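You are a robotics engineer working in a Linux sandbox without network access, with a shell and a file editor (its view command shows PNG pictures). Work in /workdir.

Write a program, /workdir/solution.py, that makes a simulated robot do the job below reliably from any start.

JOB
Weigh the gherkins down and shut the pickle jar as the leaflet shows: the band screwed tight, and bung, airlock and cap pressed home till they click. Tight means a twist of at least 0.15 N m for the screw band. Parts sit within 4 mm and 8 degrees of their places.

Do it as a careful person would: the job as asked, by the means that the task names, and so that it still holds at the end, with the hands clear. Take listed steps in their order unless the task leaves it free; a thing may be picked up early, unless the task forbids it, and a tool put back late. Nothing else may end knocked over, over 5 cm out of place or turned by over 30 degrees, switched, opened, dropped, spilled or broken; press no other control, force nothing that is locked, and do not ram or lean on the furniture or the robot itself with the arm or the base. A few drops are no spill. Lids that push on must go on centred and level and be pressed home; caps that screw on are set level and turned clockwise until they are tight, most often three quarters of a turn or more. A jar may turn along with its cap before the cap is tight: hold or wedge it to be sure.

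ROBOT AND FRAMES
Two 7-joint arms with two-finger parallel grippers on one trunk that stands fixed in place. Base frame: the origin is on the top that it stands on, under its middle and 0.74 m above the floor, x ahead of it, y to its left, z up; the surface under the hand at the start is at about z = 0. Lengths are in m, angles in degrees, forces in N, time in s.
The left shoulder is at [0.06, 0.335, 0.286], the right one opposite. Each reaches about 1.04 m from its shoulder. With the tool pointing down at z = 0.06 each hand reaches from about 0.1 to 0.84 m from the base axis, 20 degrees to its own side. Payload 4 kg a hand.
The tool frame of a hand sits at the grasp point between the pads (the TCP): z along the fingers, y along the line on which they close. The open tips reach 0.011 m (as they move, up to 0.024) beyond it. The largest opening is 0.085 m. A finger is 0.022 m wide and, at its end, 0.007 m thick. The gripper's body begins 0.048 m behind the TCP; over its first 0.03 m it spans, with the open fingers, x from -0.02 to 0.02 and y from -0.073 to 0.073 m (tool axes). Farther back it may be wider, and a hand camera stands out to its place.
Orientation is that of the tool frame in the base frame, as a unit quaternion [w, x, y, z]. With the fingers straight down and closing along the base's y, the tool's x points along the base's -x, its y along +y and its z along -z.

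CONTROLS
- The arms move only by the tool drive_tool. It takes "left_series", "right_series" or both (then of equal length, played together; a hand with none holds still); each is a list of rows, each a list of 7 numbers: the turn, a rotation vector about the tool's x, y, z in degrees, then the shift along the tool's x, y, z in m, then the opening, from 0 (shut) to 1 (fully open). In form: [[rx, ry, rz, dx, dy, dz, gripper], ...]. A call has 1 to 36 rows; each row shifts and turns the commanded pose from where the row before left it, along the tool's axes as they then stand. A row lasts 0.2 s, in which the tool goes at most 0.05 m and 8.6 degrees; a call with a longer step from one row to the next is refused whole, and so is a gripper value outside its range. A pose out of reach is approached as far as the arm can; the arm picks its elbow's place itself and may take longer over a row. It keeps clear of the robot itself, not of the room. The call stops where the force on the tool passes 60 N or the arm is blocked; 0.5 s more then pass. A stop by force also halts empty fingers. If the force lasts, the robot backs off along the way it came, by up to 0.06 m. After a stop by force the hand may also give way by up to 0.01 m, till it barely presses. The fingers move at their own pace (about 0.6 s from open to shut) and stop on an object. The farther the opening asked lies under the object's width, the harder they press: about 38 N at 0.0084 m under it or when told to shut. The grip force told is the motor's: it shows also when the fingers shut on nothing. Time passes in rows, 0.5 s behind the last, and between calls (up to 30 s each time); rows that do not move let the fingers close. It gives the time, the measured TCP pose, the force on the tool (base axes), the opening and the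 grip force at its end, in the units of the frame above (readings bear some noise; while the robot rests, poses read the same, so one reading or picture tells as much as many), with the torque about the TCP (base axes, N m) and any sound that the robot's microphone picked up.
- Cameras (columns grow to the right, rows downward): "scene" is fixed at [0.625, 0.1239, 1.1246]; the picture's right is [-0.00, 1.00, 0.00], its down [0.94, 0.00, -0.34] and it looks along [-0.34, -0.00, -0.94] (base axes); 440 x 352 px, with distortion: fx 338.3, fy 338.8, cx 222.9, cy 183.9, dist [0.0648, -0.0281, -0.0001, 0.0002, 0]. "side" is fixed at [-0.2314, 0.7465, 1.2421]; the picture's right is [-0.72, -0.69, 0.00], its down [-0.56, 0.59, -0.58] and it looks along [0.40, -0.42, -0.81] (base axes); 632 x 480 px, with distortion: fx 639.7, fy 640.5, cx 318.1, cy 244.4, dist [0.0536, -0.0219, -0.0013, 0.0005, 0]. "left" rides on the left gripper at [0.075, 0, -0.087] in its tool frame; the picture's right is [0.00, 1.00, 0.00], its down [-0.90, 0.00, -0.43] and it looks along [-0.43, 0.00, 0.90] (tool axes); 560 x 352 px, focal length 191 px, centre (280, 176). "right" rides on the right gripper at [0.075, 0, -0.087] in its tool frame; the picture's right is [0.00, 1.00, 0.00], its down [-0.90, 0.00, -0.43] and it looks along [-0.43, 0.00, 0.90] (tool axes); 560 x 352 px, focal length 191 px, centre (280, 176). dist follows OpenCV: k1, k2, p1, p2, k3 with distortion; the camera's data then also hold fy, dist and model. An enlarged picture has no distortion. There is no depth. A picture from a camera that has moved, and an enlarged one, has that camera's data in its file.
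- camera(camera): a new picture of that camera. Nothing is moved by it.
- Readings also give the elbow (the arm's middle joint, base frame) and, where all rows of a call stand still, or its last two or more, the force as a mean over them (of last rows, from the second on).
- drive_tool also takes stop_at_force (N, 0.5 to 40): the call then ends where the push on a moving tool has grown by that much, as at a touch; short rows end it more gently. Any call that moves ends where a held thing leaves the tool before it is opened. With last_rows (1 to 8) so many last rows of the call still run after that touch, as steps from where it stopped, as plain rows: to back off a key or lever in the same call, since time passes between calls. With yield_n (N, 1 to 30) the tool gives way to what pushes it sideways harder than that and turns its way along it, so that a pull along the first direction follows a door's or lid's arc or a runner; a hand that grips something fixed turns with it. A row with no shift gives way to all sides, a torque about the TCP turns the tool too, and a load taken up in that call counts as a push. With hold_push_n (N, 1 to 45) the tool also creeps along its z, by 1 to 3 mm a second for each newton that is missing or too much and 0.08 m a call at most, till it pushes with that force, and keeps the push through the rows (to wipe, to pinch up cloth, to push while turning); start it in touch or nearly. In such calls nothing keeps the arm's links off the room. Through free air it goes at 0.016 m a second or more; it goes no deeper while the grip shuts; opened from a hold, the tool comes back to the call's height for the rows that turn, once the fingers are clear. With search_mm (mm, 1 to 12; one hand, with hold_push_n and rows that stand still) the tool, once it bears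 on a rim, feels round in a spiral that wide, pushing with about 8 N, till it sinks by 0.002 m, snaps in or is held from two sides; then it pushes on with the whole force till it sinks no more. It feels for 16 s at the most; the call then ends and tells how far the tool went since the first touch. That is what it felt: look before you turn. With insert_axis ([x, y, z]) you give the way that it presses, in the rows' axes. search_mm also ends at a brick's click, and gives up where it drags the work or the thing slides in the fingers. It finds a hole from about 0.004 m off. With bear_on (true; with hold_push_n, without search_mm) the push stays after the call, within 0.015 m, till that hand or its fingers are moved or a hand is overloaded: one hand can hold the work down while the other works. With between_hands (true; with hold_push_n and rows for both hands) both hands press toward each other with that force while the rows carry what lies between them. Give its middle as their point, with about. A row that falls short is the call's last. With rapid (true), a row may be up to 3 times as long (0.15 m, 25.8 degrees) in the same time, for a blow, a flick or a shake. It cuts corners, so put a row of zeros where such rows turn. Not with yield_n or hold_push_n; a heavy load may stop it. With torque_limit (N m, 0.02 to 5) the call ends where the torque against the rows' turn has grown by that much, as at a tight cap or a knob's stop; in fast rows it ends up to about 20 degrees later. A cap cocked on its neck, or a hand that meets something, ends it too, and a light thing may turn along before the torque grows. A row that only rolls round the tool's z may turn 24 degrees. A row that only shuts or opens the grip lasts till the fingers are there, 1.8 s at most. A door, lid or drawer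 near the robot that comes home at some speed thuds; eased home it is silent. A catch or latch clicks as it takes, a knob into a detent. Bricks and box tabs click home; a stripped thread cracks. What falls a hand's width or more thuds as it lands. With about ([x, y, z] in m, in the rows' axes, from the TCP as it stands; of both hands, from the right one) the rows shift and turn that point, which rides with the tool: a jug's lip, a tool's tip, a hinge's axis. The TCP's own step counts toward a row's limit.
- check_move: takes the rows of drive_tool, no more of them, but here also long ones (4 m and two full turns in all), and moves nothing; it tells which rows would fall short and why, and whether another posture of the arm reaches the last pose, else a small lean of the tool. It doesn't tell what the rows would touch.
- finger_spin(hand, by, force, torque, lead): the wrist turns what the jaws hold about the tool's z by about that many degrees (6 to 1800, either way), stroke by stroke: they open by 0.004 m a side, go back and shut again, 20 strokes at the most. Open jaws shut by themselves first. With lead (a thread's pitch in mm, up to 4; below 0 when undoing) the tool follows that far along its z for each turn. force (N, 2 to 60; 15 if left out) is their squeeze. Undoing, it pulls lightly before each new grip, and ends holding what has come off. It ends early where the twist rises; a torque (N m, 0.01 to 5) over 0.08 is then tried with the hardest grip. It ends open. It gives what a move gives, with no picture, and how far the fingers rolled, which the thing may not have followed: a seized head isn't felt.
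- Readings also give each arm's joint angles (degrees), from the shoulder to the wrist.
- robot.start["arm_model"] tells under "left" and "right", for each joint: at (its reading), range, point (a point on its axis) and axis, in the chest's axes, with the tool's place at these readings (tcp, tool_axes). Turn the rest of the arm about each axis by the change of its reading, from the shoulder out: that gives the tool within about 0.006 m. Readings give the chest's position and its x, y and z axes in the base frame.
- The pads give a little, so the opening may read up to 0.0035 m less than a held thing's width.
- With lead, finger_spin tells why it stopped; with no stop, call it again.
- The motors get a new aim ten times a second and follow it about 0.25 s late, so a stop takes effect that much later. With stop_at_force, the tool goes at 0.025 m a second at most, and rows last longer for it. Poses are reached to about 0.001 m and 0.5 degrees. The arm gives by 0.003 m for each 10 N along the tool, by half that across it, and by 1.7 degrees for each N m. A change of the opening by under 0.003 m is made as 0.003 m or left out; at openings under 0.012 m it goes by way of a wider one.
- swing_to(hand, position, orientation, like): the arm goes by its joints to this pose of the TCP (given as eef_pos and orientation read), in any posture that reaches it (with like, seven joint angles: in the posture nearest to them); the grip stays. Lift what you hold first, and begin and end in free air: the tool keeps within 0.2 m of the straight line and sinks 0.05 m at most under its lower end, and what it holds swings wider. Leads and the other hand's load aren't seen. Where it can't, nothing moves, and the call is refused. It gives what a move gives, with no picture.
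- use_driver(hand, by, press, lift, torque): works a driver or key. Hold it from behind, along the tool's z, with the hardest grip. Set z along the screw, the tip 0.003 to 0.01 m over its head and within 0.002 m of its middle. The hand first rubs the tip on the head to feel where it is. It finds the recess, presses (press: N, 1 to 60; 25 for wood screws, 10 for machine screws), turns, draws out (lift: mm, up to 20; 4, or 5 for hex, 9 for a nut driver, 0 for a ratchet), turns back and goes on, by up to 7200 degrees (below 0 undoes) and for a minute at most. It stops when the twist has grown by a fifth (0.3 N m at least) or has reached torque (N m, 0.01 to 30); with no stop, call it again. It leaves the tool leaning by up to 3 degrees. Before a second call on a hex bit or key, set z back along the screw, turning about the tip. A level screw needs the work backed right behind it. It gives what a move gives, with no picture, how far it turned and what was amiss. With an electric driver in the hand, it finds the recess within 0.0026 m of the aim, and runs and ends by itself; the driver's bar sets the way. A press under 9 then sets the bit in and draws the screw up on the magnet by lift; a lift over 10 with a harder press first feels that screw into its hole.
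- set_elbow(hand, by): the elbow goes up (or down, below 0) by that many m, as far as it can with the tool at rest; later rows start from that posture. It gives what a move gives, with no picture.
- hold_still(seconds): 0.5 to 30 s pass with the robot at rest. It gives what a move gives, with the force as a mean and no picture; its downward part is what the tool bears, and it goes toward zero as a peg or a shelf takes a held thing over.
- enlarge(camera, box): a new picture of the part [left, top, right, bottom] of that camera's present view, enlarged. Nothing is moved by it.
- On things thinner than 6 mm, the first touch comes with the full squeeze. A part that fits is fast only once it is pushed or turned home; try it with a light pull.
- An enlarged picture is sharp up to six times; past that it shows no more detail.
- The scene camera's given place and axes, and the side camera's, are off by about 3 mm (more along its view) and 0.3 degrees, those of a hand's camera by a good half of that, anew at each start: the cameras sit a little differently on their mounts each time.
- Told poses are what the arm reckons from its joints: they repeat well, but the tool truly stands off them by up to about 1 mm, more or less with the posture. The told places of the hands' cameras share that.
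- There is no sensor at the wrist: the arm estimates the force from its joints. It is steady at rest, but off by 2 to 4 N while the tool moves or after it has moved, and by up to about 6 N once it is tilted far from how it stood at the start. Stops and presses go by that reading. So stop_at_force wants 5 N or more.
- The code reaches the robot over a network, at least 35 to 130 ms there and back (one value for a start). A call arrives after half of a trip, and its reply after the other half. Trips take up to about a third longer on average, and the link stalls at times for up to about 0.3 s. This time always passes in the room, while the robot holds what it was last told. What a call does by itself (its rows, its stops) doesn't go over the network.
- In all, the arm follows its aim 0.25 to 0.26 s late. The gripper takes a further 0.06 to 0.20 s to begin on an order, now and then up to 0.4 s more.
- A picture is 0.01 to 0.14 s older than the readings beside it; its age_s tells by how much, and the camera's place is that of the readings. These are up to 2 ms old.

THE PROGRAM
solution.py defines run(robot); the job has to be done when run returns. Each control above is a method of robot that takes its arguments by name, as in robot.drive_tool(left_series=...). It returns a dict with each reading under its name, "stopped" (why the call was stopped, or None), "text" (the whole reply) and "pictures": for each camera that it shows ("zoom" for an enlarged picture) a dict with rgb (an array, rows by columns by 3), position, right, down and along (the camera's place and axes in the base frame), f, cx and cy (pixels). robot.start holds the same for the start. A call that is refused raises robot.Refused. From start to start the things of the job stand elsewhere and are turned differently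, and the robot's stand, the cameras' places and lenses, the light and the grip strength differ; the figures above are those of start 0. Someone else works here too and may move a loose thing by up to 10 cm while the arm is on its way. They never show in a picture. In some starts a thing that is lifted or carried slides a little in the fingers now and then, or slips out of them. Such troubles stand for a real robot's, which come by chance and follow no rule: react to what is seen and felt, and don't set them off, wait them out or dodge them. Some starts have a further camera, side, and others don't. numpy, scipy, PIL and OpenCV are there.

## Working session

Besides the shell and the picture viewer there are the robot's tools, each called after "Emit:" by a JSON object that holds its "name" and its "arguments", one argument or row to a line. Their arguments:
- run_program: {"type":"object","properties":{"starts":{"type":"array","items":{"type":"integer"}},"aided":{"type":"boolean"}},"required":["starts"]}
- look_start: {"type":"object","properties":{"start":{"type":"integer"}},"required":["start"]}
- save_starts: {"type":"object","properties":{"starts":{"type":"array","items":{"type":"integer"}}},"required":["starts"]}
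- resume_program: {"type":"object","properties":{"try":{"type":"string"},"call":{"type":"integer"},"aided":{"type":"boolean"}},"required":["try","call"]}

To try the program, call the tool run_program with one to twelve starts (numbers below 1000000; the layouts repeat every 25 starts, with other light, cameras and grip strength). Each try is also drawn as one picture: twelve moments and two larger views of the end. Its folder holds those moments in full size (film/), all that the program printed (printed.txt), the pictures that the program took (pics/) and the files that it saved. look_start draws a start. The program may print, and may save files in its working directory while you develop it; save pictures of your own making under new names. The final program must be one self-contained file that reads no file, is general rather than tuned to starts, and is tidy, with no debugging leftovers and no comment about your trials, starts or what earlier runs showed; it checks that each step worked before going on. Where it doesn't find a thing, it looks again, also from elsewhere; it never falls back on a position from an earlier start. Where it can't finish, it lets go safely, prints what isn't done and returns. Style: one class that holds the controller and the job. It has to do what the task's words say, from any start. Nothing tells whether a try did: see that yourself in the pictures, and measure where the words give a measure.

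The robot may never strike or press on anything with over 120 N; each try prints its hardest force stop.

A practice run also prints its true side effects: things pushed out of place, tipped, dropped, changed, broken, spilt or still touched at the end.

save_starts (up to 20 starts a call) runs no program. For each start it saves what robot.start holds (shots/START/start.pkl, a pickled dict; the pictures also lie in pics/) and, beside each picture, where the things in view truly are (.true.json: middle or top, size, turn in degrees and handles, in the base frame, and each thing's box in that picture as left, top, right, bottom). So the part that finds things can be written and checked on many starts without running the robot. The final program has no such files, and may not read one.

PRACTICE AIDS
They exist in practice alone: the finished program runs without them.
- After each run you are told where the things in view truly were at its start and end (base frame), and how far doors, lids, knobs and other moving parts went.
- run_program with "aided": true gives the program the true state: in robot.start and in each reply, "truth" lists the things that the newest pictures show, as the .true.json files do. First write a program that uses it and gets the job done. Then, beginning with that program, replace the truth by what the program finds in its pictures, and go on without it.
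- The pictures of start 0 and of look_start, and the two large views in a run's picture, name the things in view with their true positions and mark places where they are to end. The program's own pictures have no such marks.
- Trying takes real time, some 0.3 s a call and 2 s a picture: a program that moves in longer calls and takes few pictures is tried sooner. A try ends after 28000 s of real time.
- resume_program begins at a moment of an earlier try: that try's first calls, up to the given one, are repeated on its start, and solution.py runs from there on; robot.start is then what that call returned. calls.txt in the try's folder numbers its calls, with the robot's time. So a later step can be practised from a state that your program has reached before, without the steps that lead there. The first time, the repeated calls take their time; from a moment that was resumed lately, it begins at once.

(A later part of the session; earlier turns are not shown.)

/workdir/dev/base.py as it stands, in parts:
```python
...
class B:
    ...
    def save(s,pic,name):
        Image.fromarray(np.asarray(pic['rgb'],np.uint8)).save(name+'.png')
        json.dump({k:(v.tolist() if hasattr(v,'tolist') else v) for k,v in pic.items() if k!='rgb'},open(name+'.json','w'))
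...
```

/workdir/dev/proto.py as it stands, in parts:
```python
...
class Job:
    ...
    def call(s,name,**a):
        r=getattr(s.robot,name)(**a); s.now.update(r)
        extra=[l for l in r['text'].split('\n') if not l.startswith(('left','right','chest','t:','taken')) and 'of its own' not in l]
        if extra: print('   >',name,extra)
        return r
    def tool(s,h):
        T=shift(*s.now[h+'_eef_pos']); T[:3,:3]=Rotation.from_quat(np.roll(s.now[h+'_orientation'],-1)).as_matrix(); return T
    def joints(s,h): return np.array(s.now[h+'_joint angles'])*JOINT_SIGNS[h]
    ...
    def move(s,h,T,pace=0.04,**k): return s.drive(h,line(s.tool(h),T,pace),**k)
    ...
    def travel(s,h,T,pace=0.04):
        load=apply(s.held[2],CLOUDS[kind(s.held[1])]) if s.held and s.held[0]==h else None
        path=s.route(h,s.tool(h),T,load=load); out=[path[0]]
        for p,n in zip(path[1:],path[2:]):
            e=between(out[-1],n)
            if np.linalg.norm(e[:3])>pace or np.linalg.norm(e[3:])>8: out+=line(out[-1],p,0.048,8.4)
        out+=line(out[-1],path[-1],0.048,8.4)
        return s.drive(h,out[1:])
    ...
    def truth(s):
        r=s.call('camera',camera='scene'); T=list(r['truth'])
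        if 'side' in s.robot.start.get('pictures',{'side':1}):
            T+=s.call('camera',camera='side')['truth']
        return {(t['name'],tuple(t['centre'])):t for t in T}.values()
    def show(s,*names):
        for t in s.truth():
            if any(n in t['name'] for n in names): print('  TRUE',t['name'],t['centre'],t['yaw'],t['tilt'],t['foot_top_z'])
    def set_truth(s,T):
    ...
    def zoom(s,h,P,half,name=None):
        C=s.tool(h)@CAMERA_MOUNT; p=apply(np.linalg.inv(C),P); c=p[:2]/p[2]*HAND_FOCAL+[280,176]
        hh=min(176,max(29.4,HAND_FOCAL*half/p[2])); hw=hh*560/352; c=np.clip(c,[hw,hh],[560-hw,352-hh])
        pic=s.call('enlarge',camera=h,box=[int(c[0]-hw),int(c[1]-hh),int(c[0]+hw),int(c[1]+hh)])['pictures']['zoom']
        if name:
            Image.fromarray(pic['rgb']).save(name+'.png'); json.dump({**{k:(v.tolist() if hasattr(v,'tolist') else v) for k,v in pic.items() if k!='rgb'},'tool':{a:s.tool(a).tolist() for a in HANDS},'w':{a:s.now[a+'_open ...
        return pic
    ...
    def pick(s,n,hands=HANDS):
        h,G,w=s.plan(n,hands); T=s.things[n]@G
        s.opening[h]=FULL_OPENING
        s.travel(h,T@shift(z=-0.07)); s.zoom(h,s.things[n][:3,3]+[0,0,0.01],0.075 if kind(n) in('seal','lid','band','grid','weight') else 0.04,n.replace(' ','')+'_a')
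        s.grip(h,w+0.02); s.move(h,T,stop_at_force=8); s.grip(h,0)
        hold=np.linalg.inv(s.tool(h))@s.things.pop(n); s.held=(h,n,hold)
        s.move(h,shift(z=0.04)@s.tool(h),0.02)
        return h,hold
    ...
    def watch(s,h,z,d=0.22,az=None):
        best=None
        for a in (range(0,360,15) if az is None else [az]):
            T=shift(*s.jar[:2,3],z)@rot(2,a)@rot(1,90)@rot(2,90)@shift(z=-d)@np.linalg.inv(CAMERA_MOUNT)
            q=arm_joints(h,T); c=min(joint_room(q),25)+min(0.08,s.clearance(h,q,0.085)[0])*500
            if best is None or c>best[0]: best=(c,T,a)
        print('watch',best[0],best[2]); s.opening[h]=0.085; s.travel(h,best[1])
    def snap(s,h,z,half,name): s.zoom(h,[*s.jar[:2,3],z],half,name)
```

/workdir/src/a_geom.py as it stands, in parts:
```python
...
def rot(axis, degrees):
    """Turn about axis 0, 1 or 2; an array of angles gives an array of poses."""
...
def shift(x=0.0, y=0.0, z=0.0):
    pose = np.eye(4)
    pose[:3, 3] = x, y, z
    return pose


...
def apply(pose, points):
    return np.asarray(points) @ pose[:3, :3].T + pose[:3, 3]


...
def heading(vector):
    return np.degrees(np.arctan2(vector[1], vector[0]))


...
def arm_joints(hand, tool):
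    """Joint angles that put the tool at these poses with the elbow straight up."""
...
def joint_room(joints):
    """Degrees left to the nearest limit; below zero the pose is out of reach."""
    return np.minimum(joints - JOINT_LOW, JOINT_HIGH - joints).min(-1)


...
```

```bash
cd /workdir/runs/009_start0; cut -c1-210 printed.txt | sed 's/stopped in row.*/STOP/' | grep -v "^   > drive_tool \[\"$" | head -95; cat > ../../tmp/mr.py <<'E'
import sys
from PIL import Image
# montage: out cols scale files (file ending in * is rotated by 180)
out,cols,sc=sys.argv[1],int(sys.argv[2]),float(sys.argv[3]);fs=sys.argv[4:]
w,h=int(560*sc),int(352*sc);M=Image.new('RGB',(w*cols,h*((len(fs)+cols-1)//cols)))
for k,f in enumerate(fs):
    try: im=Image.open(f)
    except Exception as e: print(e);continue
    if '_s' in f.split('/')[-1]: im=im.rotate(180)
    M.paste(im.resize((w,h),Image.LANCZOS),((k%cols)*w,(k//cols)*h))
M.save('/workdir/tmp/'+out+'.png')
E
python3 ../../tmp/mr.py m1 4 0.88 {grid,weight1,weight2,seal,lid}_{s1,s2,h,e}.png
```

```text
  swing left [ 25. -15.   0.  95.   0. 100.  90.] [ 23.  -14.9   2.5  94.9   0.5  99.8  90.4] 12.1
  swing right [-25. -15.   0.  95.   0. 100. -90.] [-23.2 -14.7  -2.4  94.8  -0.5 100.  -90.5] 16.1
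plan grid right 0.1 [77. 60.  0. 58. -0. 62. -1.] tilt 0 0.009916945865910597
  route right (np.float64(0.0037639847906743677), 0)
  25s right at [0.2009 0.2895 0.1097] err [-2.1 -0.5 -0.7] 0.3 F [-0.4, -1.1, -0.1] M [-0.05, -0.09, 0.16] w 0.0851 0.0 [ 70.  56.  18.  56. -16.  70.   8.] 
  27s right at [0.2009 0.2894 0.1092] err [ 0.  -0.1 -0.5] 0.2 F [-0.6, -1.3, -0.2] M [-0.02, -0.14, 0.14] w 0.0323 0.1 [ 70.  56.  19.  56. -16.  70.   8.] 
  30s right at [0.2028 0.2901 0.0405] err [-0.2  0.1  0.1] 0.2 F [0.5, 0.4, 1.4] M [-0.33, 0.04, 0.2] w 0.0323 0.2 [ 70.  61.  17.  59. -17.  63.   9.] 
  31s right at [0.2028 0.2902 0.0408] err [0.  0.1 0.3] 0.0 F [0.7, 0.3, 1.5] M [-0.32, 0.12, 0.21] w 0.0141 37.3 [ 70.  61.  17.  59. -17.  63.   9.] 
  32s right at [0.2023 0.2896 0.0807] err [-0.5 -0.6 -0.1] 0.2 F [-0.4, -1.3, -0.8] M [0.07, 0.01, 0.06] w 0.0141 37.9 [ 70.  58.  18.  57. -16.  67.   8.] 
  route right (np.float64(0.023030476211213163), 0.4)
  37s right at [0.3415 0.0999 0.2308] err [ 1.6 -0.4 -1. ] 0.5 F [0.3, -1.3, 0.9] M [-0.19, -0.03, 0.3] w 0.0141 37.5 [47. 32. 16. 78. -8. 71. 18.] 
watch 48.161798537804074 255
  route left (np.float64(-0.007212828234181259), 0)
  42s left at [0.3744 0.2331 0.2344] err [-1.5 -0.7 -0.5] 0.2 F [0.1, 2.6, 0.4] M [0.06, -0.09, 0.22] w 0.0851 0.0 [ 18.  36.  10. 110. -47.  92. -22.] 
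  TRUE pressing grid [0.341, 0.1, 0.209] 76.0 0 [0.191, 0.227]
  46s right at [0.3393 0.1008 0.1721] err [-0.6  0.5 -0.7] 0.2 F [0.7, -1.3, 0.5] M [0.04, 0.2, 0.21] w 0.0141 37.7 [ 48.  36.  15.  84. -10.  62.  20.] 
   > drive_tool ["STOP
  48s right at [0.3407 0.1013 0.1668] err [0.8 1.  4. ] 0.3 F [-0.2, -1.1, 1.7] M [-0.01, 0.11, 0.28] w 0.0141 37.8 [ 48.  36.  14.  84. -10.  61.  20.] STOP
  TRUE pressing grid [0.341, 0.101, 0.144] 75.0 0 [0.126, 0.162]
  50s right at [0.3406 0.1013 0.1667] err [-0.1  0.  -0.1] 0.0 F [-0.4, -0.9, 1.1] M [-0.04, 0.06, 0.3] w 0.0264 0.2 [ 48.  36.  14.  84. -10.  61.  20.] 
  51s right at [0.34   0.1005 0.242 ] err [-0.6 -0.8  0.3] 0.0 F [0.3, -1.6, -0.5] M [0.09, 0.14, 0.11] w 0.0264 0.0 [48. 32. 15. 77. -8. 72. 19.] 
  TRUE pressing grid [0.341, 0.101, 0.144] 75.0 0 [0.126, 0.162]
  route left (np.float64(-0.024509451780465204), 0)
  55s left at [0.2412 0.4197 0.4375] err [-0.6 -0.1 -0. ] 0.3 F [0.2, -0.9, 0.5] M [0.26, -0.12, 0.0] w 0.0851 0.1 [ 14. -15.   8.  95.   2. 100. -25.] 
  route right (np.float64(-0.022560883098424935), 0)
  60s right at [ 0.24   -0.4202  0.4358] err [-1.8 -0.4 -1.7] 0.6 F [0.3, -1.2, -0.4] M [0.15, -0.01, 0.03] w 0.0264 0.0 [ -4. -16. -15.  96.  -4. 100.  26.] 
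plan weight 1 left 0.7 [ -1.  41.   0. 102.   0.  37.  66.] tilt 0 0.028899468068180584
  route left (np.float64(-0.059090980073201765), 0)
  64s left at [0.5262 0.325  0.1133] err [1.9 1.  0.9] 0.2 F [0.4, 0.4, 0.5] M [-0.05, -0.17, 0.06] w 0.0851 0.0 [ 4. 34. -7. 98.  5. 48. 62.] 
  65s left at [0.5259 0.3249 0.1136] err [-0.3 -0.1  0.3] 0.2 F [0.3, 0.2, 0.4] M [0.05, -0.08, 0.08] w 0.0299 0.1 [ 4. 34. -7. 98.  5. 48. 62.] 
  68s left at [0.524  0.3243 0.0423] err [-0.3  0.3 -0.1] 0.1 F [-0.3, -0.7, 1.1] M [0.18, -0.12, 0.02] w 0.0299 0.0 [  3.  41.  -6. 102.   6.  37.  61.] 
  70s left at [0.5243 0.3243 0.0427] err [0.3 0.  0.4] 0.1 F [0.1, -0.6, 1.4] M [0.16, -0.09, 0.05] w 0.0099 37.6 [  3.  41.  -6. 102.   6.  37.  61.] 
  71s left at [0.5242 0.3242 0.083 ] err [-0.1 -0.1  0.3] 0.0 F [-0.5, 0.6, -0.1] M [-0.01, -0.15, -0.13] w 0.0099 37.9 [  4.  37.  -7. 100.   6.  43.  61.] 
  route left (np.float64(-0.002), 0.25)
  75s left at [0.3394 0.0755 0.2319] err [-0.3 -0.6 -1.8] 0.3 F [0.8, 0.4, -0.4] M [0.14, 0.07, 0.06] w 0.0099 37.5 [-58.  14.  20. 105.  -5.  62. -36.] 
watch 41.00292889278735 120
  route right (np.float64(-0.012005857785574694), 0)
  78s right at [ 0.409  -0.0195  0.2348] err [-0.3  0.5  0.6] 0.3 F [-0.3, -1.7, -0.5] M [0.45, 0.11, -0.12] w 0.0851 0.0 [11. 42. -6. 96. 59. 88. 37.] 
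  TRUE marble weight [0.341, 0.073, 0.205] -90.0 0 [0.189, 0.222]
  TRUE marble weight [0.287, 0.504, 0.016] 6.0 0 [0.0, 0.032]
  82s left at [0.3397 0.0759 0.1775] err [-0.  -0.2 -0.2] 0.5 F [-0.8, 0.3, 0.2] M [0.17, -0.33, 0.09] w 0.0099 37.6 [-57.  19.  18. 111.  -7.  51. -35.] 
   > drive_tool ["STOP
  84s left at [0.3408 0.0761 0.1726] err [ 1.1 -0.   4.9] 0.5 F [-1.2, -0.3, 0.8] M [0.12, -0.18, 0.03] w 0.0099 38.3 [-56.  19.  18. 112.  -8.  50. -34.] STOP
  TRUE marble weight [0.342, 0.073, 0.146] -90.0 0 [0.13, 0.162]
  TRUE marble weight [0.287, 0.504, 0.016] 6.0 0 [0.0, 0.032]
  85s left at [0.3396 0.0743 0.1729] err [-1.2 -1.8  0.3] 0.2 F [-0.9, -3.6, -0.1] M [0.14, -0.06, 0.04] w 0.0167 0.0 [-56.  19.  18. 112.  -8.  50. -34.] 
  87s left at [0.3395 0.0766 0.245 ] err [-0.1  2.3  0.1] 0.2 F [-0.4, -0.1, -0.7] M [0.04, -0.13, -0.07] w 0.0172 0.0 [-57.  13.  18. 104.  -5.  63. -37.] 
  TRUE marble weight [0.34, 0.075, 0.146] -90.0 0 [0.13, 0.162]
  TRUE marble weight [0.287, 0.504, 0.016] 6.0 0 [0.0, 0.032]
  route right (np.float64(-0.017450803527799815), 0)
  91s right at [ 0.2407 -0.4199  0.4383] err [-1.1 -0.1  0.8] 0.3 F [-0.3, -1.3, -0.7] M [0.02, 0.11, 0.24] w 0.0851 0.0 [ -3. -16. -15.  95.  -4. 100.  44.] 
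  route left (np.float64(-0.025277006734054665), 0)
  95s left at [0.2429 0.4195 0.4383] err [ 1.1 -0.3  0.8] 0.4 F [0.2, -0.2, 1.0] M [0.09, -0.05, 0.02] w 0.0172 0.0 [-30. -21.  32.  96.  11. 102. -59.] 
plan weight 2 left 5.1 [ 50.  34.   0. 128. -21.  31. -27.] tilt 15 0.025704992462888793
  route left (np.float64(-0.05262886452867652), 0)
  98s left at [0.2814 0.5263 0.1069] err [-0.6 -1.4 -0.9] 0.4 F [0.4, 0.2, 0.0] M [0.08, -0.07, -0.03] w 0.0851 0.1 [ 11.  35.  58. 123. -42.  61.   1.] 
  100s left at [0.2815 0.5262 0.1072] err [ 0.1 -0.1  0.3] 0.0 F [0.1, 0.0, -0.1] M [0.05, -0.14, 0.0] w 0.0297 0.1 [ 11.  35.  59. 123. -42.  61.   1.] 
  103s left at [0.2841 0.5104 0.0413] err [0.2 0.7 1.1] 0.3 F [0.4, 1.5, 3.3] M [0.04, -0.13, 0.0] w 0.0299 1.1 [ 16.  42.  50. 128. -54.  52.  10.] 
  104s left at [0.2836 0.5098 0.042 ] err [-0.5 -0.6  0.7] 0.4 F [0.1, 0.5, 7.1] M [0.15, 0.05, 0.1] w 0.0099 38.0 [ 15.  42.  50. 128. -54.  52.  10.] 
  106s left at [0.2842 0.5097 0.0796] err [ 0.6 -0.1 -2.4] 0.2 F [-1.5, 1.1, -1.8] M [-0.01, -0.25, -0.04] w 0.0099 37.7 [ 11.  37.  56. 127. -47.  56.   4.] 
  route left (np.float64(-0.002), 0.25)
  116s left at [0.3329 0.1242 0.2342] err [-1.   0.5  1.2] 0.3 F [-0.2, -0.6, 0.2] M [0.21, -0.06, 0.02] w 0.0099 37.6 [-51.   2.   5. 121.  14.  47. 125.] 
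watch 62.29303525497135 120
  route right (np.float64(-0.05458607050994273), 0)
  120s right at [ 0.4094 -0.0201  0.2357] err [ 0.1 -0.1 -1.6] 0.4 F [-1.1, -2.9, -0.2] M [0.35, -0.03, -0.09] w 0.0851 0.1 [12. 42. -6. 95. 59. 88. 38.] 
  TRUE marble weight [0.34, 0.075, 0.146] -90.0 0 [0.13, 0.162]
  TRUE marble weight [0.34, 0.127, 0.208] 90.0 0 [0.192, 0.224]
  124s left at [0.3336 0.1242 0.1772] err [-0.3  0.5  0.2] 0.3 F [-0.2, 0.0, -0.2] M [0.04, 0.0, 0.05] w 0.0099 37.7 [-58.   9.  13. 127.  16.  35. 122.] 
   > drive_tool ["STOP
  126s left at [0.3338 0.1238 0.1721] err [-0.1  0.1  5.1] 0.3 F [-0.7, 0.2, 0.8] M [0.1, -0.18, -0.03] w 0.0099 38.1 [-58.  10.  12. 128.  16.  34. 122.] STOP
  TRUE marble weight [0.34, 0.072, 0.146] -91.0 0 [0.13, 0.162]
  TRUE marble weight [0.341, 0.127, 0.146] 90.0 0 [0.13, 0.162]
  127s left at [0.3337 0.1251 0.1725] err [-0.1  1.3  0.4] 0.6 F [-0.1, 2.4, 0.5] M [0.16, -0.25, -0.04] w 0.0167 0.0 [-57.   9.  12. 128.  15.  34. 123.] 
  129s left at [0.3338 0.1239 0.2443] err [ 0.1 -1.2 -0.2] 0.1 F [0.5, 0.4, 0.1] M [0.04, -0.17, -0.15] w 0.0172 0.0 [-57.   2.  11. 120.  14.  49. 126.] 
  TRUE marble weight [0.34, 0.07, 0.146] -91.0 0 [0.13, 0.162]
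  TRUE marble weight [0.34, 0.129, 0.146] 89.0 0 [0.13, 0.162]
  route right (np.float64(-0.060235423286202947), 0)
  133s right at [ 0.2405 -0.4199  0.4375] err [-1.3 -0.1 -0. ] 0.5 F [0.9, -1.3, -0.7] M [0.12, 0.17, -0.01] w 0.0851 0.0 [ -3. -16. -16.  96.  -4. 100.  44.] 
  route left (np.float64(-0.02432262187765893), 0)
  136s left at [0.2408 0.419  0.4381] err [-1.  -0.8  0.6] 0.5 F [0.1, -0.1, 0.8] M [0.21, -0.12, 0.08] w 0.0172 0.0 [-28. -21.  31.  96.  11. 102. 104.] 
plan seal left 0.1 [-85.  44.   0. 100.   0.  36.   7.] tilt 0 0.011422061304477286
  route left (np.float64(-0.0034251793340431165), 0)
  142s left at [ 0.103  -0.1422  0.0967] err [-2.  -0.2  1.6] 0.2 F [-0.5, 0.6, -0.5] M [0.11, -0.11, -0.07] w 0.0851 0.0 [-91.  36.  10.  98.  -8.  46.  15.] 
  144s left at [ 0.1032 -0.1416  0.0966] err [ 0.2  0.6 -0.1] 0.1 F [-0.7, 0.8, -0.4] M [-0.03, 0.01, -0.1] w 0.0275 0.0 [-91.  36.  10.  98.  -8.  46.  15.] 
  147s left at [ 0.1047 -0.1423  0.0251] err [-0.3 -0.3 -0. ] 0.3 F [0.1, -0.3, 0.6] M [0.13, -0.06, 0.04] w 0.0275 0.0 [-90.  44.   9. 101. -12.  36.  18.] 
  148s left at [ 0.105  -0.1422  0.0249] err [ 0.3  0.1 -0.2] 0.0 F [0.0, -0.2, 1.0] M [0.04, 0.01, 0.0] w 0.0092 37.8 [-90.  44.   9. 101. -12.  36.  18.] 
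  149s left at [ 0.105  -0.1425  0.0653] err [-0.  -0.3  0.4] 0.0 F [-0.3, 0.1, 0.0] M [-0.04, -0.12, -0.06] w 0.0092 37.5 [-91.  39.  10. 100. -10.  42.  17.] 
  route left (np.float64(0.004864638502416068), 0.25)
  153s left at [0.2904 0.0716 0.2223] err [-0.3  0.3  0.4] 0.2 F [-0.8, 1.2, 1.3] M [-0.17, -0.1, 0.18] w 0.0092 38.1 [-71.  11.  28. 112.  -6.  58.  20.] 
watch 42.997124633303244 120
  route right (np.float64(-0.01599424926660643), 0)
  157s right at [ 0.4103 -0.0206  0.2402] err [ 1.  -0.6 -2.2] 0.3 F [-0.4, -0.9, 0.5] M [0.25, 0.0, -0.05] w 0.0851 0.1 [11. 41. -6. 95. 59. 88. 38.] 
  TRUE rubber seal [0.339, 0.1, 0.2] -151.0 0 [0.197, 0.202]
  TRUE seal holder [0.285, -0.07, 0.006] -45.0 0 [0.0, 0.012]
  159s left at [0.2901 0.0711 0.2031] err [-0.6 -0.2  0.2] 0.4 F [-0.6, 1.3, 0.9] M [-0.12, -0.24, -0.05] w 0.0092 37.9 [-70.  13.  27. 114.  -8.  55.  20.] 
```

View /workdir/tmp/m1.png

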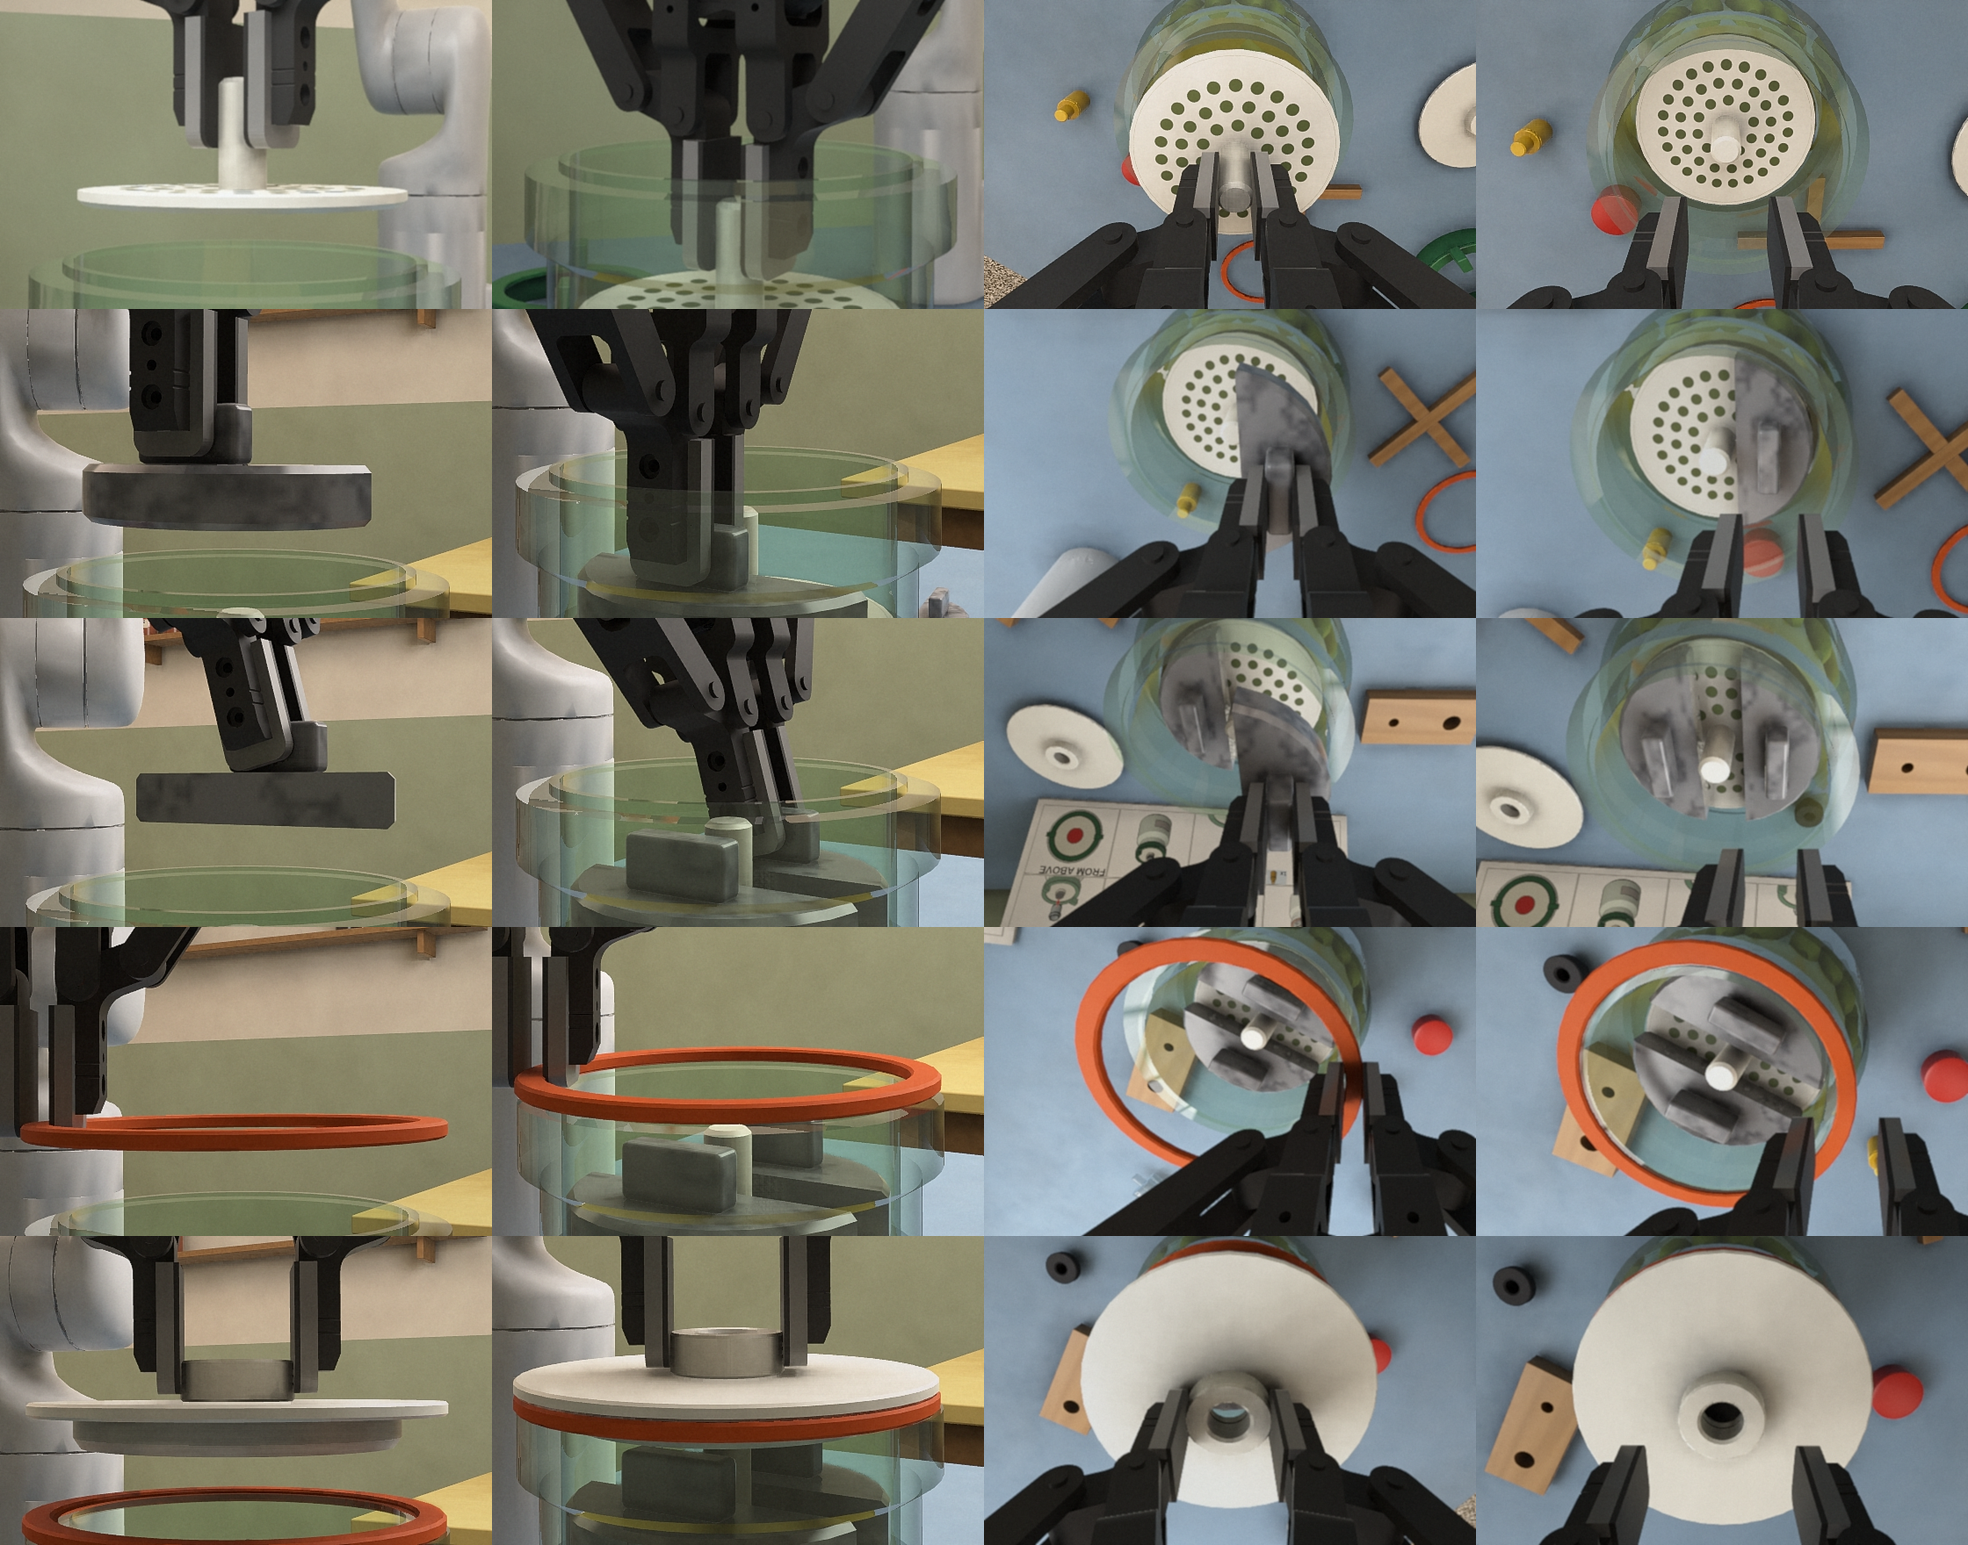

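```bash
cd /workdir; cat > dev/p2.py <<'E'
def run(robot):
    j=Job(robot); j.set_truth(j.truth()); j.top=0.195
    j.call('set_elbow',hand='left',by=0.3); print(j.joints('left'))
    h,hold=j.pick('band',['right']); o='left'
    # start of a stroke: wrist wound back
    best=None
    for a in range(0,360,15):
        T=np.array([j.jar@shift(z=0.16)@rot(2,a-b)@np.linalg.inv(hold) for b in range(0,360,10)])
        Q=arm_joints(h,T); ok=(joint_room(Q)>0)&(np.abs(np.diff(Q[:,6],prepend=Q[0,6]))<40); n=np.argmin(np.r_[ok,False])
        if best is None or n>best[0]: best=(n,T[0],a)
    print(best[0],best[2]); T=best[1]
    j.travel(h,shift(z=0.045)@T)
    j.watch(o,0.2,0.28); j.snap(o,0.2,0.05,'band_s1'); j.zoom(h,(j.tool(h)@hold)[:3,3],0.08,'band_h'); j.show('band')
    j.move(h,shift(z=0.025)@T,0.01,stop_at_force=6)
    j.move(h,shift(z=-0.004)@T,0.002,stop_at_force=6); j.snap(o,0.18,0.05,'band_s2'); j.show('band','jar')
    for k in range(10):
        A=j.tool(h); c=apply(np.linalg.inv(A),(A@hold)[:3,3])
        j.call('drive_tool',right_series=[[0,0,7.5,0,0,0,0]]*4,about=c.tolist(),hold_push_n=5,torque_limit=0.8)
        print(k,j.now['t'],(j.tool(h)@hold)[:3,3],round(heading((j.tool(h)@hold)[:3,0])),j.now[h+'_wrist_force'],j.now[h+'_wrist_torque'],j.now['stopped'],j.joints(h))
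        if k%3==0: j.show('band','pickle')
        if j.now['stopped']: break
    j.snap(o,0.18,0.05,'band_s3'); j.show('band','jar','seal')
E
cat src/a_geom.py src/b_parts.py dev/proto.py dev/p2.py > solution.py; grep -v "^  [0-9]" runs/009_start0/printed.txt | tail -22 | cut -c1-120;  grep -A8 "159s left" runs/009_start0/printed.txt | cut -c1-120
```

```text
watch 42.997124633303244 120
  route right (np.float64(-0.01599424926660643), 0)
  TRUE rubber seal [0.339, 0.1, 0.2] -151.0 0 [0.197, 0.202]
  TRUE seal holder [0.285, -0.07, 0.006] -45.0 0 [0.0, 0.012]
   > drive_tool ["stopped in row 5 (left hand): the force on the tool changed by as much as was asked; the commanded pos
  TRUE rubber seal [0.34, 0.099, 0.177] -151.0 0 [0.174, 0.179]
  TRUE seal holder [0.285, -0.07, 0.006] -45.0 0 [0.0, 0.012]
  TRUE rubber seal [0.339, 0.099, 0.174] -151.0 0 [0.172, 0.177]
  TRUE seal holder [0.285, -0.07, 0.006] -45.0 0 [0.0, 0.012]
  route right (np.float64(-0.026561686965425473), 0)
  route left (np.float64(-0.014892114792774826), 0)
plan lid left 0.0 [-48.  57.   0.  64.  -0.  58.  -1.] tilt 0 0.028949421597637824
  route left (np.float64(-0.0576315255016641), 0)
  route left (np.float64(-0.002), 0.25)
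watch 53.52126425446234 120
  route right (np.float64(-0.034964920036358454), 0)
  TRUE jar lid [0.34, 0.101, 0.208] 165.0 0 [0.195, 0.22]
   > drive_tool ["stopped in row 5 (left hand): the force on the tool changed by as much as was asked; the commanded pos
  TRUE jar lid [0.339, 0.1, 0.18] 165.0 0 [0.168, 0.193]
  TRUE jar lid [0.339, 0.1, 0.18] 165.0 0 [0.168, 0.193]
  route right (np.float64(-0.044335140386362396), 0)
  route left (np.float64(-0.029589596618902505), 0)
  159s left at [0.2901 0.0711 0.2031] err [-0.6 -0.2  0.2] 0.4 F [-0.6, 1.3, 0.9] M [-0.12, -0.24, -0.05] w 0.0092 37.9 
   > drive_tool ["stopped in row 5 (left hand): the force on the tool changed by as much as was asked; the commanded pos
  161s left at [0.2908 0.0714 0.1991] err [0.1 0.1 6.2] 0.1 F [-1.0, 0.8, 0.8] M [-0.17, -0.25, 0.1] w 0.0092 37.9 [-70.
  TRUE rubber seal [0.34, 0.099, 0.177] -151.0 0 [0.174, 0.179]
  TRUE seal holder [0.285, -0.07, 0.006] -45.0 0 [0.0, 0.012]
  162s left at [0.2909 0.0714 0.1991] err [0.1 0.  0. ] 0.0 F [-0.6, 0.6, 0.5] M [-0.17, -0.23, 0.1] w 0.0211 0.0 [-70. 
  163s left at [0.2903 0.0706 0.2343] err [-0.6 -0.8  0.2] 0.1 F [0.2, 0.5, 0.1] M [0.01, -0.12, -0.04] w 0.0211 0.0 [-7
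  TRUE rubber seal [0.339, 0.099, 0.174] -151.0 0 [0.172, 0.177]
  TRUE seal holder [0.285, -0.07, 0.006] -45.0 0 [0.0, 0.012]
```

Emit:
{"name": "resume_program", "arguments": {
  "try": "009_start0",
  "call": 129,
  "aided": true
}}

```text
start 0: the program crashed; ended at 210 s after 2 calls; force stops 0; side effects: none; picture: runs/010_start0/film.png
truly, at the start (base frame, m): pressing grid middle [0.203, 0.29, 0.018], turned 108.0 degrees; marble weight middle [0.522, 0.323, 0.016], turned -157.0 degrees; marble weight middle [0.287, 0.504, 0.016], turned 6.0 degrees; rubber seal middle [0.162, -0.144, 0.002], turned 178.0 degrees; jar lid middle [0.479, -0.124, 0.013], turned 178.0 degrees; airlock float middle [0.194, 0.18, 0.022], turned 2.0 degrees; screw band middle [0.359, -0.322, 0.023], turned -98.0 degrees; rubber bung middle [0.485, 0.158, 0.011], turned -22.0 degrees; airlock cup middle [0.392, 0.485, 0.018], turned -101.0 degrees; airlock cap middle [0.184, 0.085, 0.012], turned -88.0 degrees; pickle jar middle [0.34, 0.1, 0.088], turned -90.0 degrees; seal holder middle [0.285, -0.07, 0.006], turned -45.0 degrees; leaflet middle [0.68, -0.001, 0.133], turned -94.0 degrees; airlock holder middle [0.43, 0.27, 0.01], turned -90.0 degrees
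truly, at the end (base frame, m): pressing grid middle [0.34, 0.098, 0.144], turned 74.0 degrees; marble weight middle [0.34, 0.07, 0.146], turned -91.0 degrees; marble weight middle [0.34, 0.129, 0.146], turned 89.0 degrees; rubber seal middle [0.339, 0.099, 0.174], turned -151.0 degrees; jar lid middle [0.339, 0.1, 0.18], turned 165.0 degrees; airlock float middle [0.194, 0.18, 0.022], turned 2.0 degrees; screw band middle [0.359, -0.322, 0.023], turned -98.0 degrees; rubber bung middle [0.485, 0.158, 0.011], turned -22.0 degrees; airlock cup middle [0.392, 0.485, 0.018], turned -101.0 degrees; airlock cap middle [0.184, 0.085, 0.012], turned -88.0 degrees
[  4.5 -15.6  14.4  95.2   3.7 100.2  25.2]
Traceback (most recent call last):
  File "solution.py", line 373, in run
    h,hold=j.pick('band',['right']); o='left'
           ~~~~~~^^^^^^^^^^^^^^^^^^
  File "solution.py", line 351, in pick
    h,G,w=s.plan(n,hands); T=s.things[n]@G
          ~~~~~~^^^^^^^^^
  File "solution.py", line 348, in plan
    cl=s.clearance(h,np.linspace(q,q2,4),w,skip=(n,)).min()
       ~~~~~~~~~~~^^^^^^^^^^^^^^^^^^^^^^^^^^^^^^^^^^^
  File "solution.py", line 247, in clearance
    j=s.jar[:2,3]; d=np.minimum(d,np.minimum(cyl(*j,0.072,min(s.top,0.21)),cyl(*j,0.022,s.top)))
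      ^^^^^
AttributeError: 'Job' object has no attribute 'jar'
```

```bash
cd /workdir; ls; cat src/a_geom.py
```

```text
dev
pics
runs
shots
solution.py
src
start0
tmp
"""Weighs the gherkins down and shuts the pickle jar, as its leaflet shows.

Lengths are in metres unless a name or a note says millimetres, angles are in
degrees, and poses are 4 x 4 matrices in the robot's base frame.
"""
import cv2
import numpy as np
from scipy.spatial.transform import Rotation

MM = 0.001
HANDS = ("left", "right")
OTHER = {"left": "right", "right": "left"}


# ---------------------------------------------------------------- geometry

def rot(axis, degrees):
    """Turn about axis 0, 1 or 2; an array of angles gives an array of poses."""
    angle = np.radians(np.asarray(degrees, float))
    pose = np.broadcast_to(np.eye(4), angle.shape + (4, 4)).copy()
    i, j = (axis + 1) % 3, (axis + 2) % 3
    pose[..., i, i] = pose[..., j, j] = np.cos(angle)
    pose[..., j, i] = np.sin(angle)
    pose[..., i, j] = -np.sin(angle)
    return pose


def shift(x=0.0, y=0.0, z=0.0):
    pose = np.eye(4)
    pose[:3, 3] = x, y, z
    return pose


def screw(step):
    """Pose from a shift and a rotation vector in degrees."""
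    pose = shift(*step[:3])
    pose[:3, :3] = cv2.Rodrigues(np.radians(np.asarray(step[3:], float)))[0]
    return pose


def between(a, b):
    """Shift and rotation vector that lead from pose a to pose b, in a's axes."""
    step = np.linalg.inv(a) @ b
    turn = Rotation.from_matrix(step[:3, :3]).as_rotvec(degrees=True)
    return np.r_[step[:3, 3], turn]


def line(a, b, pace=0.04, turn=7.0):
    """Evenly spaced poses on the straight way from a to b, without a."""
    step = between(a, b)
    count = int(max(np.linalg.norm(step[:3]) / pace, np.linalg.norm(step[3:]) / turn)) + 1
    return [a @ screw(step * (i + 1) / count) for i in range(count)]


def apply(pose, points):
    return np.asarray(points) @ pose[:3, :3].T + pose[:3, 3]


def wrap(degrees, period=360.0):
    return (degrees + period / 2) % period - period / 2


def heading(vector):
    return np.degrees(np.arctan2(vector[1], vector[0]))


def lean(pose):
    """Angle between a pose's z axis and straight up."""
    return np.degrees(np.arccos(np.clip(pose[2, 2], -1, 1)))


def apart(a, b):
    """Distance between two poses, seen from above."""
    return float(np.hypot(*(a[:2, 3] - b[:2, 3])))


# ---------------------------------------------------------------- the robot

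SHOULDER = {"left": np.array([0.06, 0.335, 0.286]), "right": np.array([0.06, -0.335, 0.286])}
JOINT_SIGNS = {"left": np.array([-1, 1, 1, 1, 1, 1, 1]), "right": np.array([1, 1, -1, 1, -1, 1, -1])}
UPPER_ARM, FOREARM, HAND_LENGTH = 0.4208, 0.3143, 0.3095
JOINT_LOW = np.array([-150, -60, -90, 20, -140, 12, -168])
JOINT_HIGH = np.array([150, 110, 90, 142, 140, 113, 168])
FULL_OPENING = 0.085
TOOL_DOWN = rot(1, 180)
CAMERA_MOUNT = shift(0.075, 0, -0.0877) @ rot(1, -25.5) @ rot(2, 90)
HAND_FOCAL, HAND_WIDTH, HAND_HEIGHT = 191.2, 560, 352


def arm_frames(hand, joints):
    """Elbow, wrist and tool poses for joint angles that all count about +z or +y."""
    q = np.moveaxis(np.asarray(joints, float), -1, 0)
    elbow = shift(*SHOULDER[hand]) @ rot(2, q[0]) @ rot(1, q[1]) @ rot(2, q[2]) @ shift(z=UPPER_ARM)
    wrist = elbow @ rot(1, q[3]) @ rot(2, q[4]) @ shift(z=FOREARM)
    return elbow, wrist, wrist @ rot(1, q[5]) @ rot(2, q[6] + 180) @ shift(z=HAND_LENGTH)


def arm_joints(hand, tool):
    """Joint angles that put the tool at these poses with the elbow straight up."""
    tool = np.asarray(tool)
    x, y, z = np.moveaxis(tool[..., :3, 3] - HAND_LENGTH * tool[..., :3, 2] - SHOULDER[hand], -1, 0)
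    cosine = (x * x + y * y + z * z - UPPER_ARM ** 2 - FOREARM ** 2) / (2 * UPPER_ARM * FOREARM)
    bend = np.arccos(np.clip(cosine, -1, 1))
    rise = np.arctan2(np.hypot(x, y), z) - np.arctan2(FOREARM * np.sin(bend), UPPER_ARM + FOREARM * np.cos(bend))
    swing = np.arctan2(y, x)
    rest = rot(1, -np.degrees(rise + bend)) @ rot(2, -np.degrees(swing)) @ tool
    return np.degrees(np.stack([
        swing, rise, 0 * rise, bend, np.arctan2(rest[..., 1, 2], rest[..., 0, 2]),
        np.arccos(np.clip(rest[..., 2, 2], -1, 1)), np.arctan2(-rest[..., 2, 1], rest[..., 2, 0])], -1))


def joint_room(joints):
    """Degrees left to the nearest limit; below zero the pose is out of reach."""
    return np.minimum(joints - JOINT_LOW, JOINT_HIGH - joints).min(-1)


def tip_reach(opening):
    """How far the finger tips stand out beyond the TCP at this opening."""
    return 0.011 + np.sqrt(0.05715 ** 2 - (opening / 2 - 0.0049) ** 2) - 0.0437


def hand_balls(opening):
    """Balls (x, y, z, radius) that cover the hand, in the tool frame; the pads come first."""
    tip, half = tip_reach(opening), opening / 2
    balls = [(x, side * (half + 0.0035), tip - back, 0.0055)
             for side in (-1, 1) for x in (-0.006, 0.006) for back in (0.0055, 0.016, 0.027)]
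    for side in (-1, 1):
        balls += [(0, side * (half + 0.006), tip - 0.044, 0.016),
                  (0, side * (half * 0.8 + 0.02), tip - 0.066, 0.022),
                  (0, side * (half * 0.2 + 0.044), -0.07, 0.023),
                  (0.05, side * 0.025, -0.165, 0.034)]
    balls += [(0.075, 0, -0.1, 0.032)]
    balls += [(0, 0, -back, 0.048) for back in (0.1, 0.14, 0.18, 0.22, 0.26, 0.31)]
    return np.array(balls)


PAD_BALLS = 12


def arm_balls(hand, joints, carried):
    """Balls that cover the arm in each posture: those given in the tool frame, then the links."""
    elbow, wrist, tool = arm_frames(hand, np.atleast_2d(joints))
    elbow, wrist = elbow[:, None, :3, 3], wrist[:, None, :3, 3]
    along = np.linspace(0.2, 1, 5)[:, None]
    centres = np.concatenate([carried[:, :3] @ tool[:, :3, :3].transpose(0, 2, 1) + tool[:, None, :3, 3],
                              wrist + along * (elbow - wrist),
                              SHOULDER[hand] + along * (elbow - SHOULDER[hand])], 1)
    return centres, np.r_[carried[:, 3], np.full(10, 0.058)]
```

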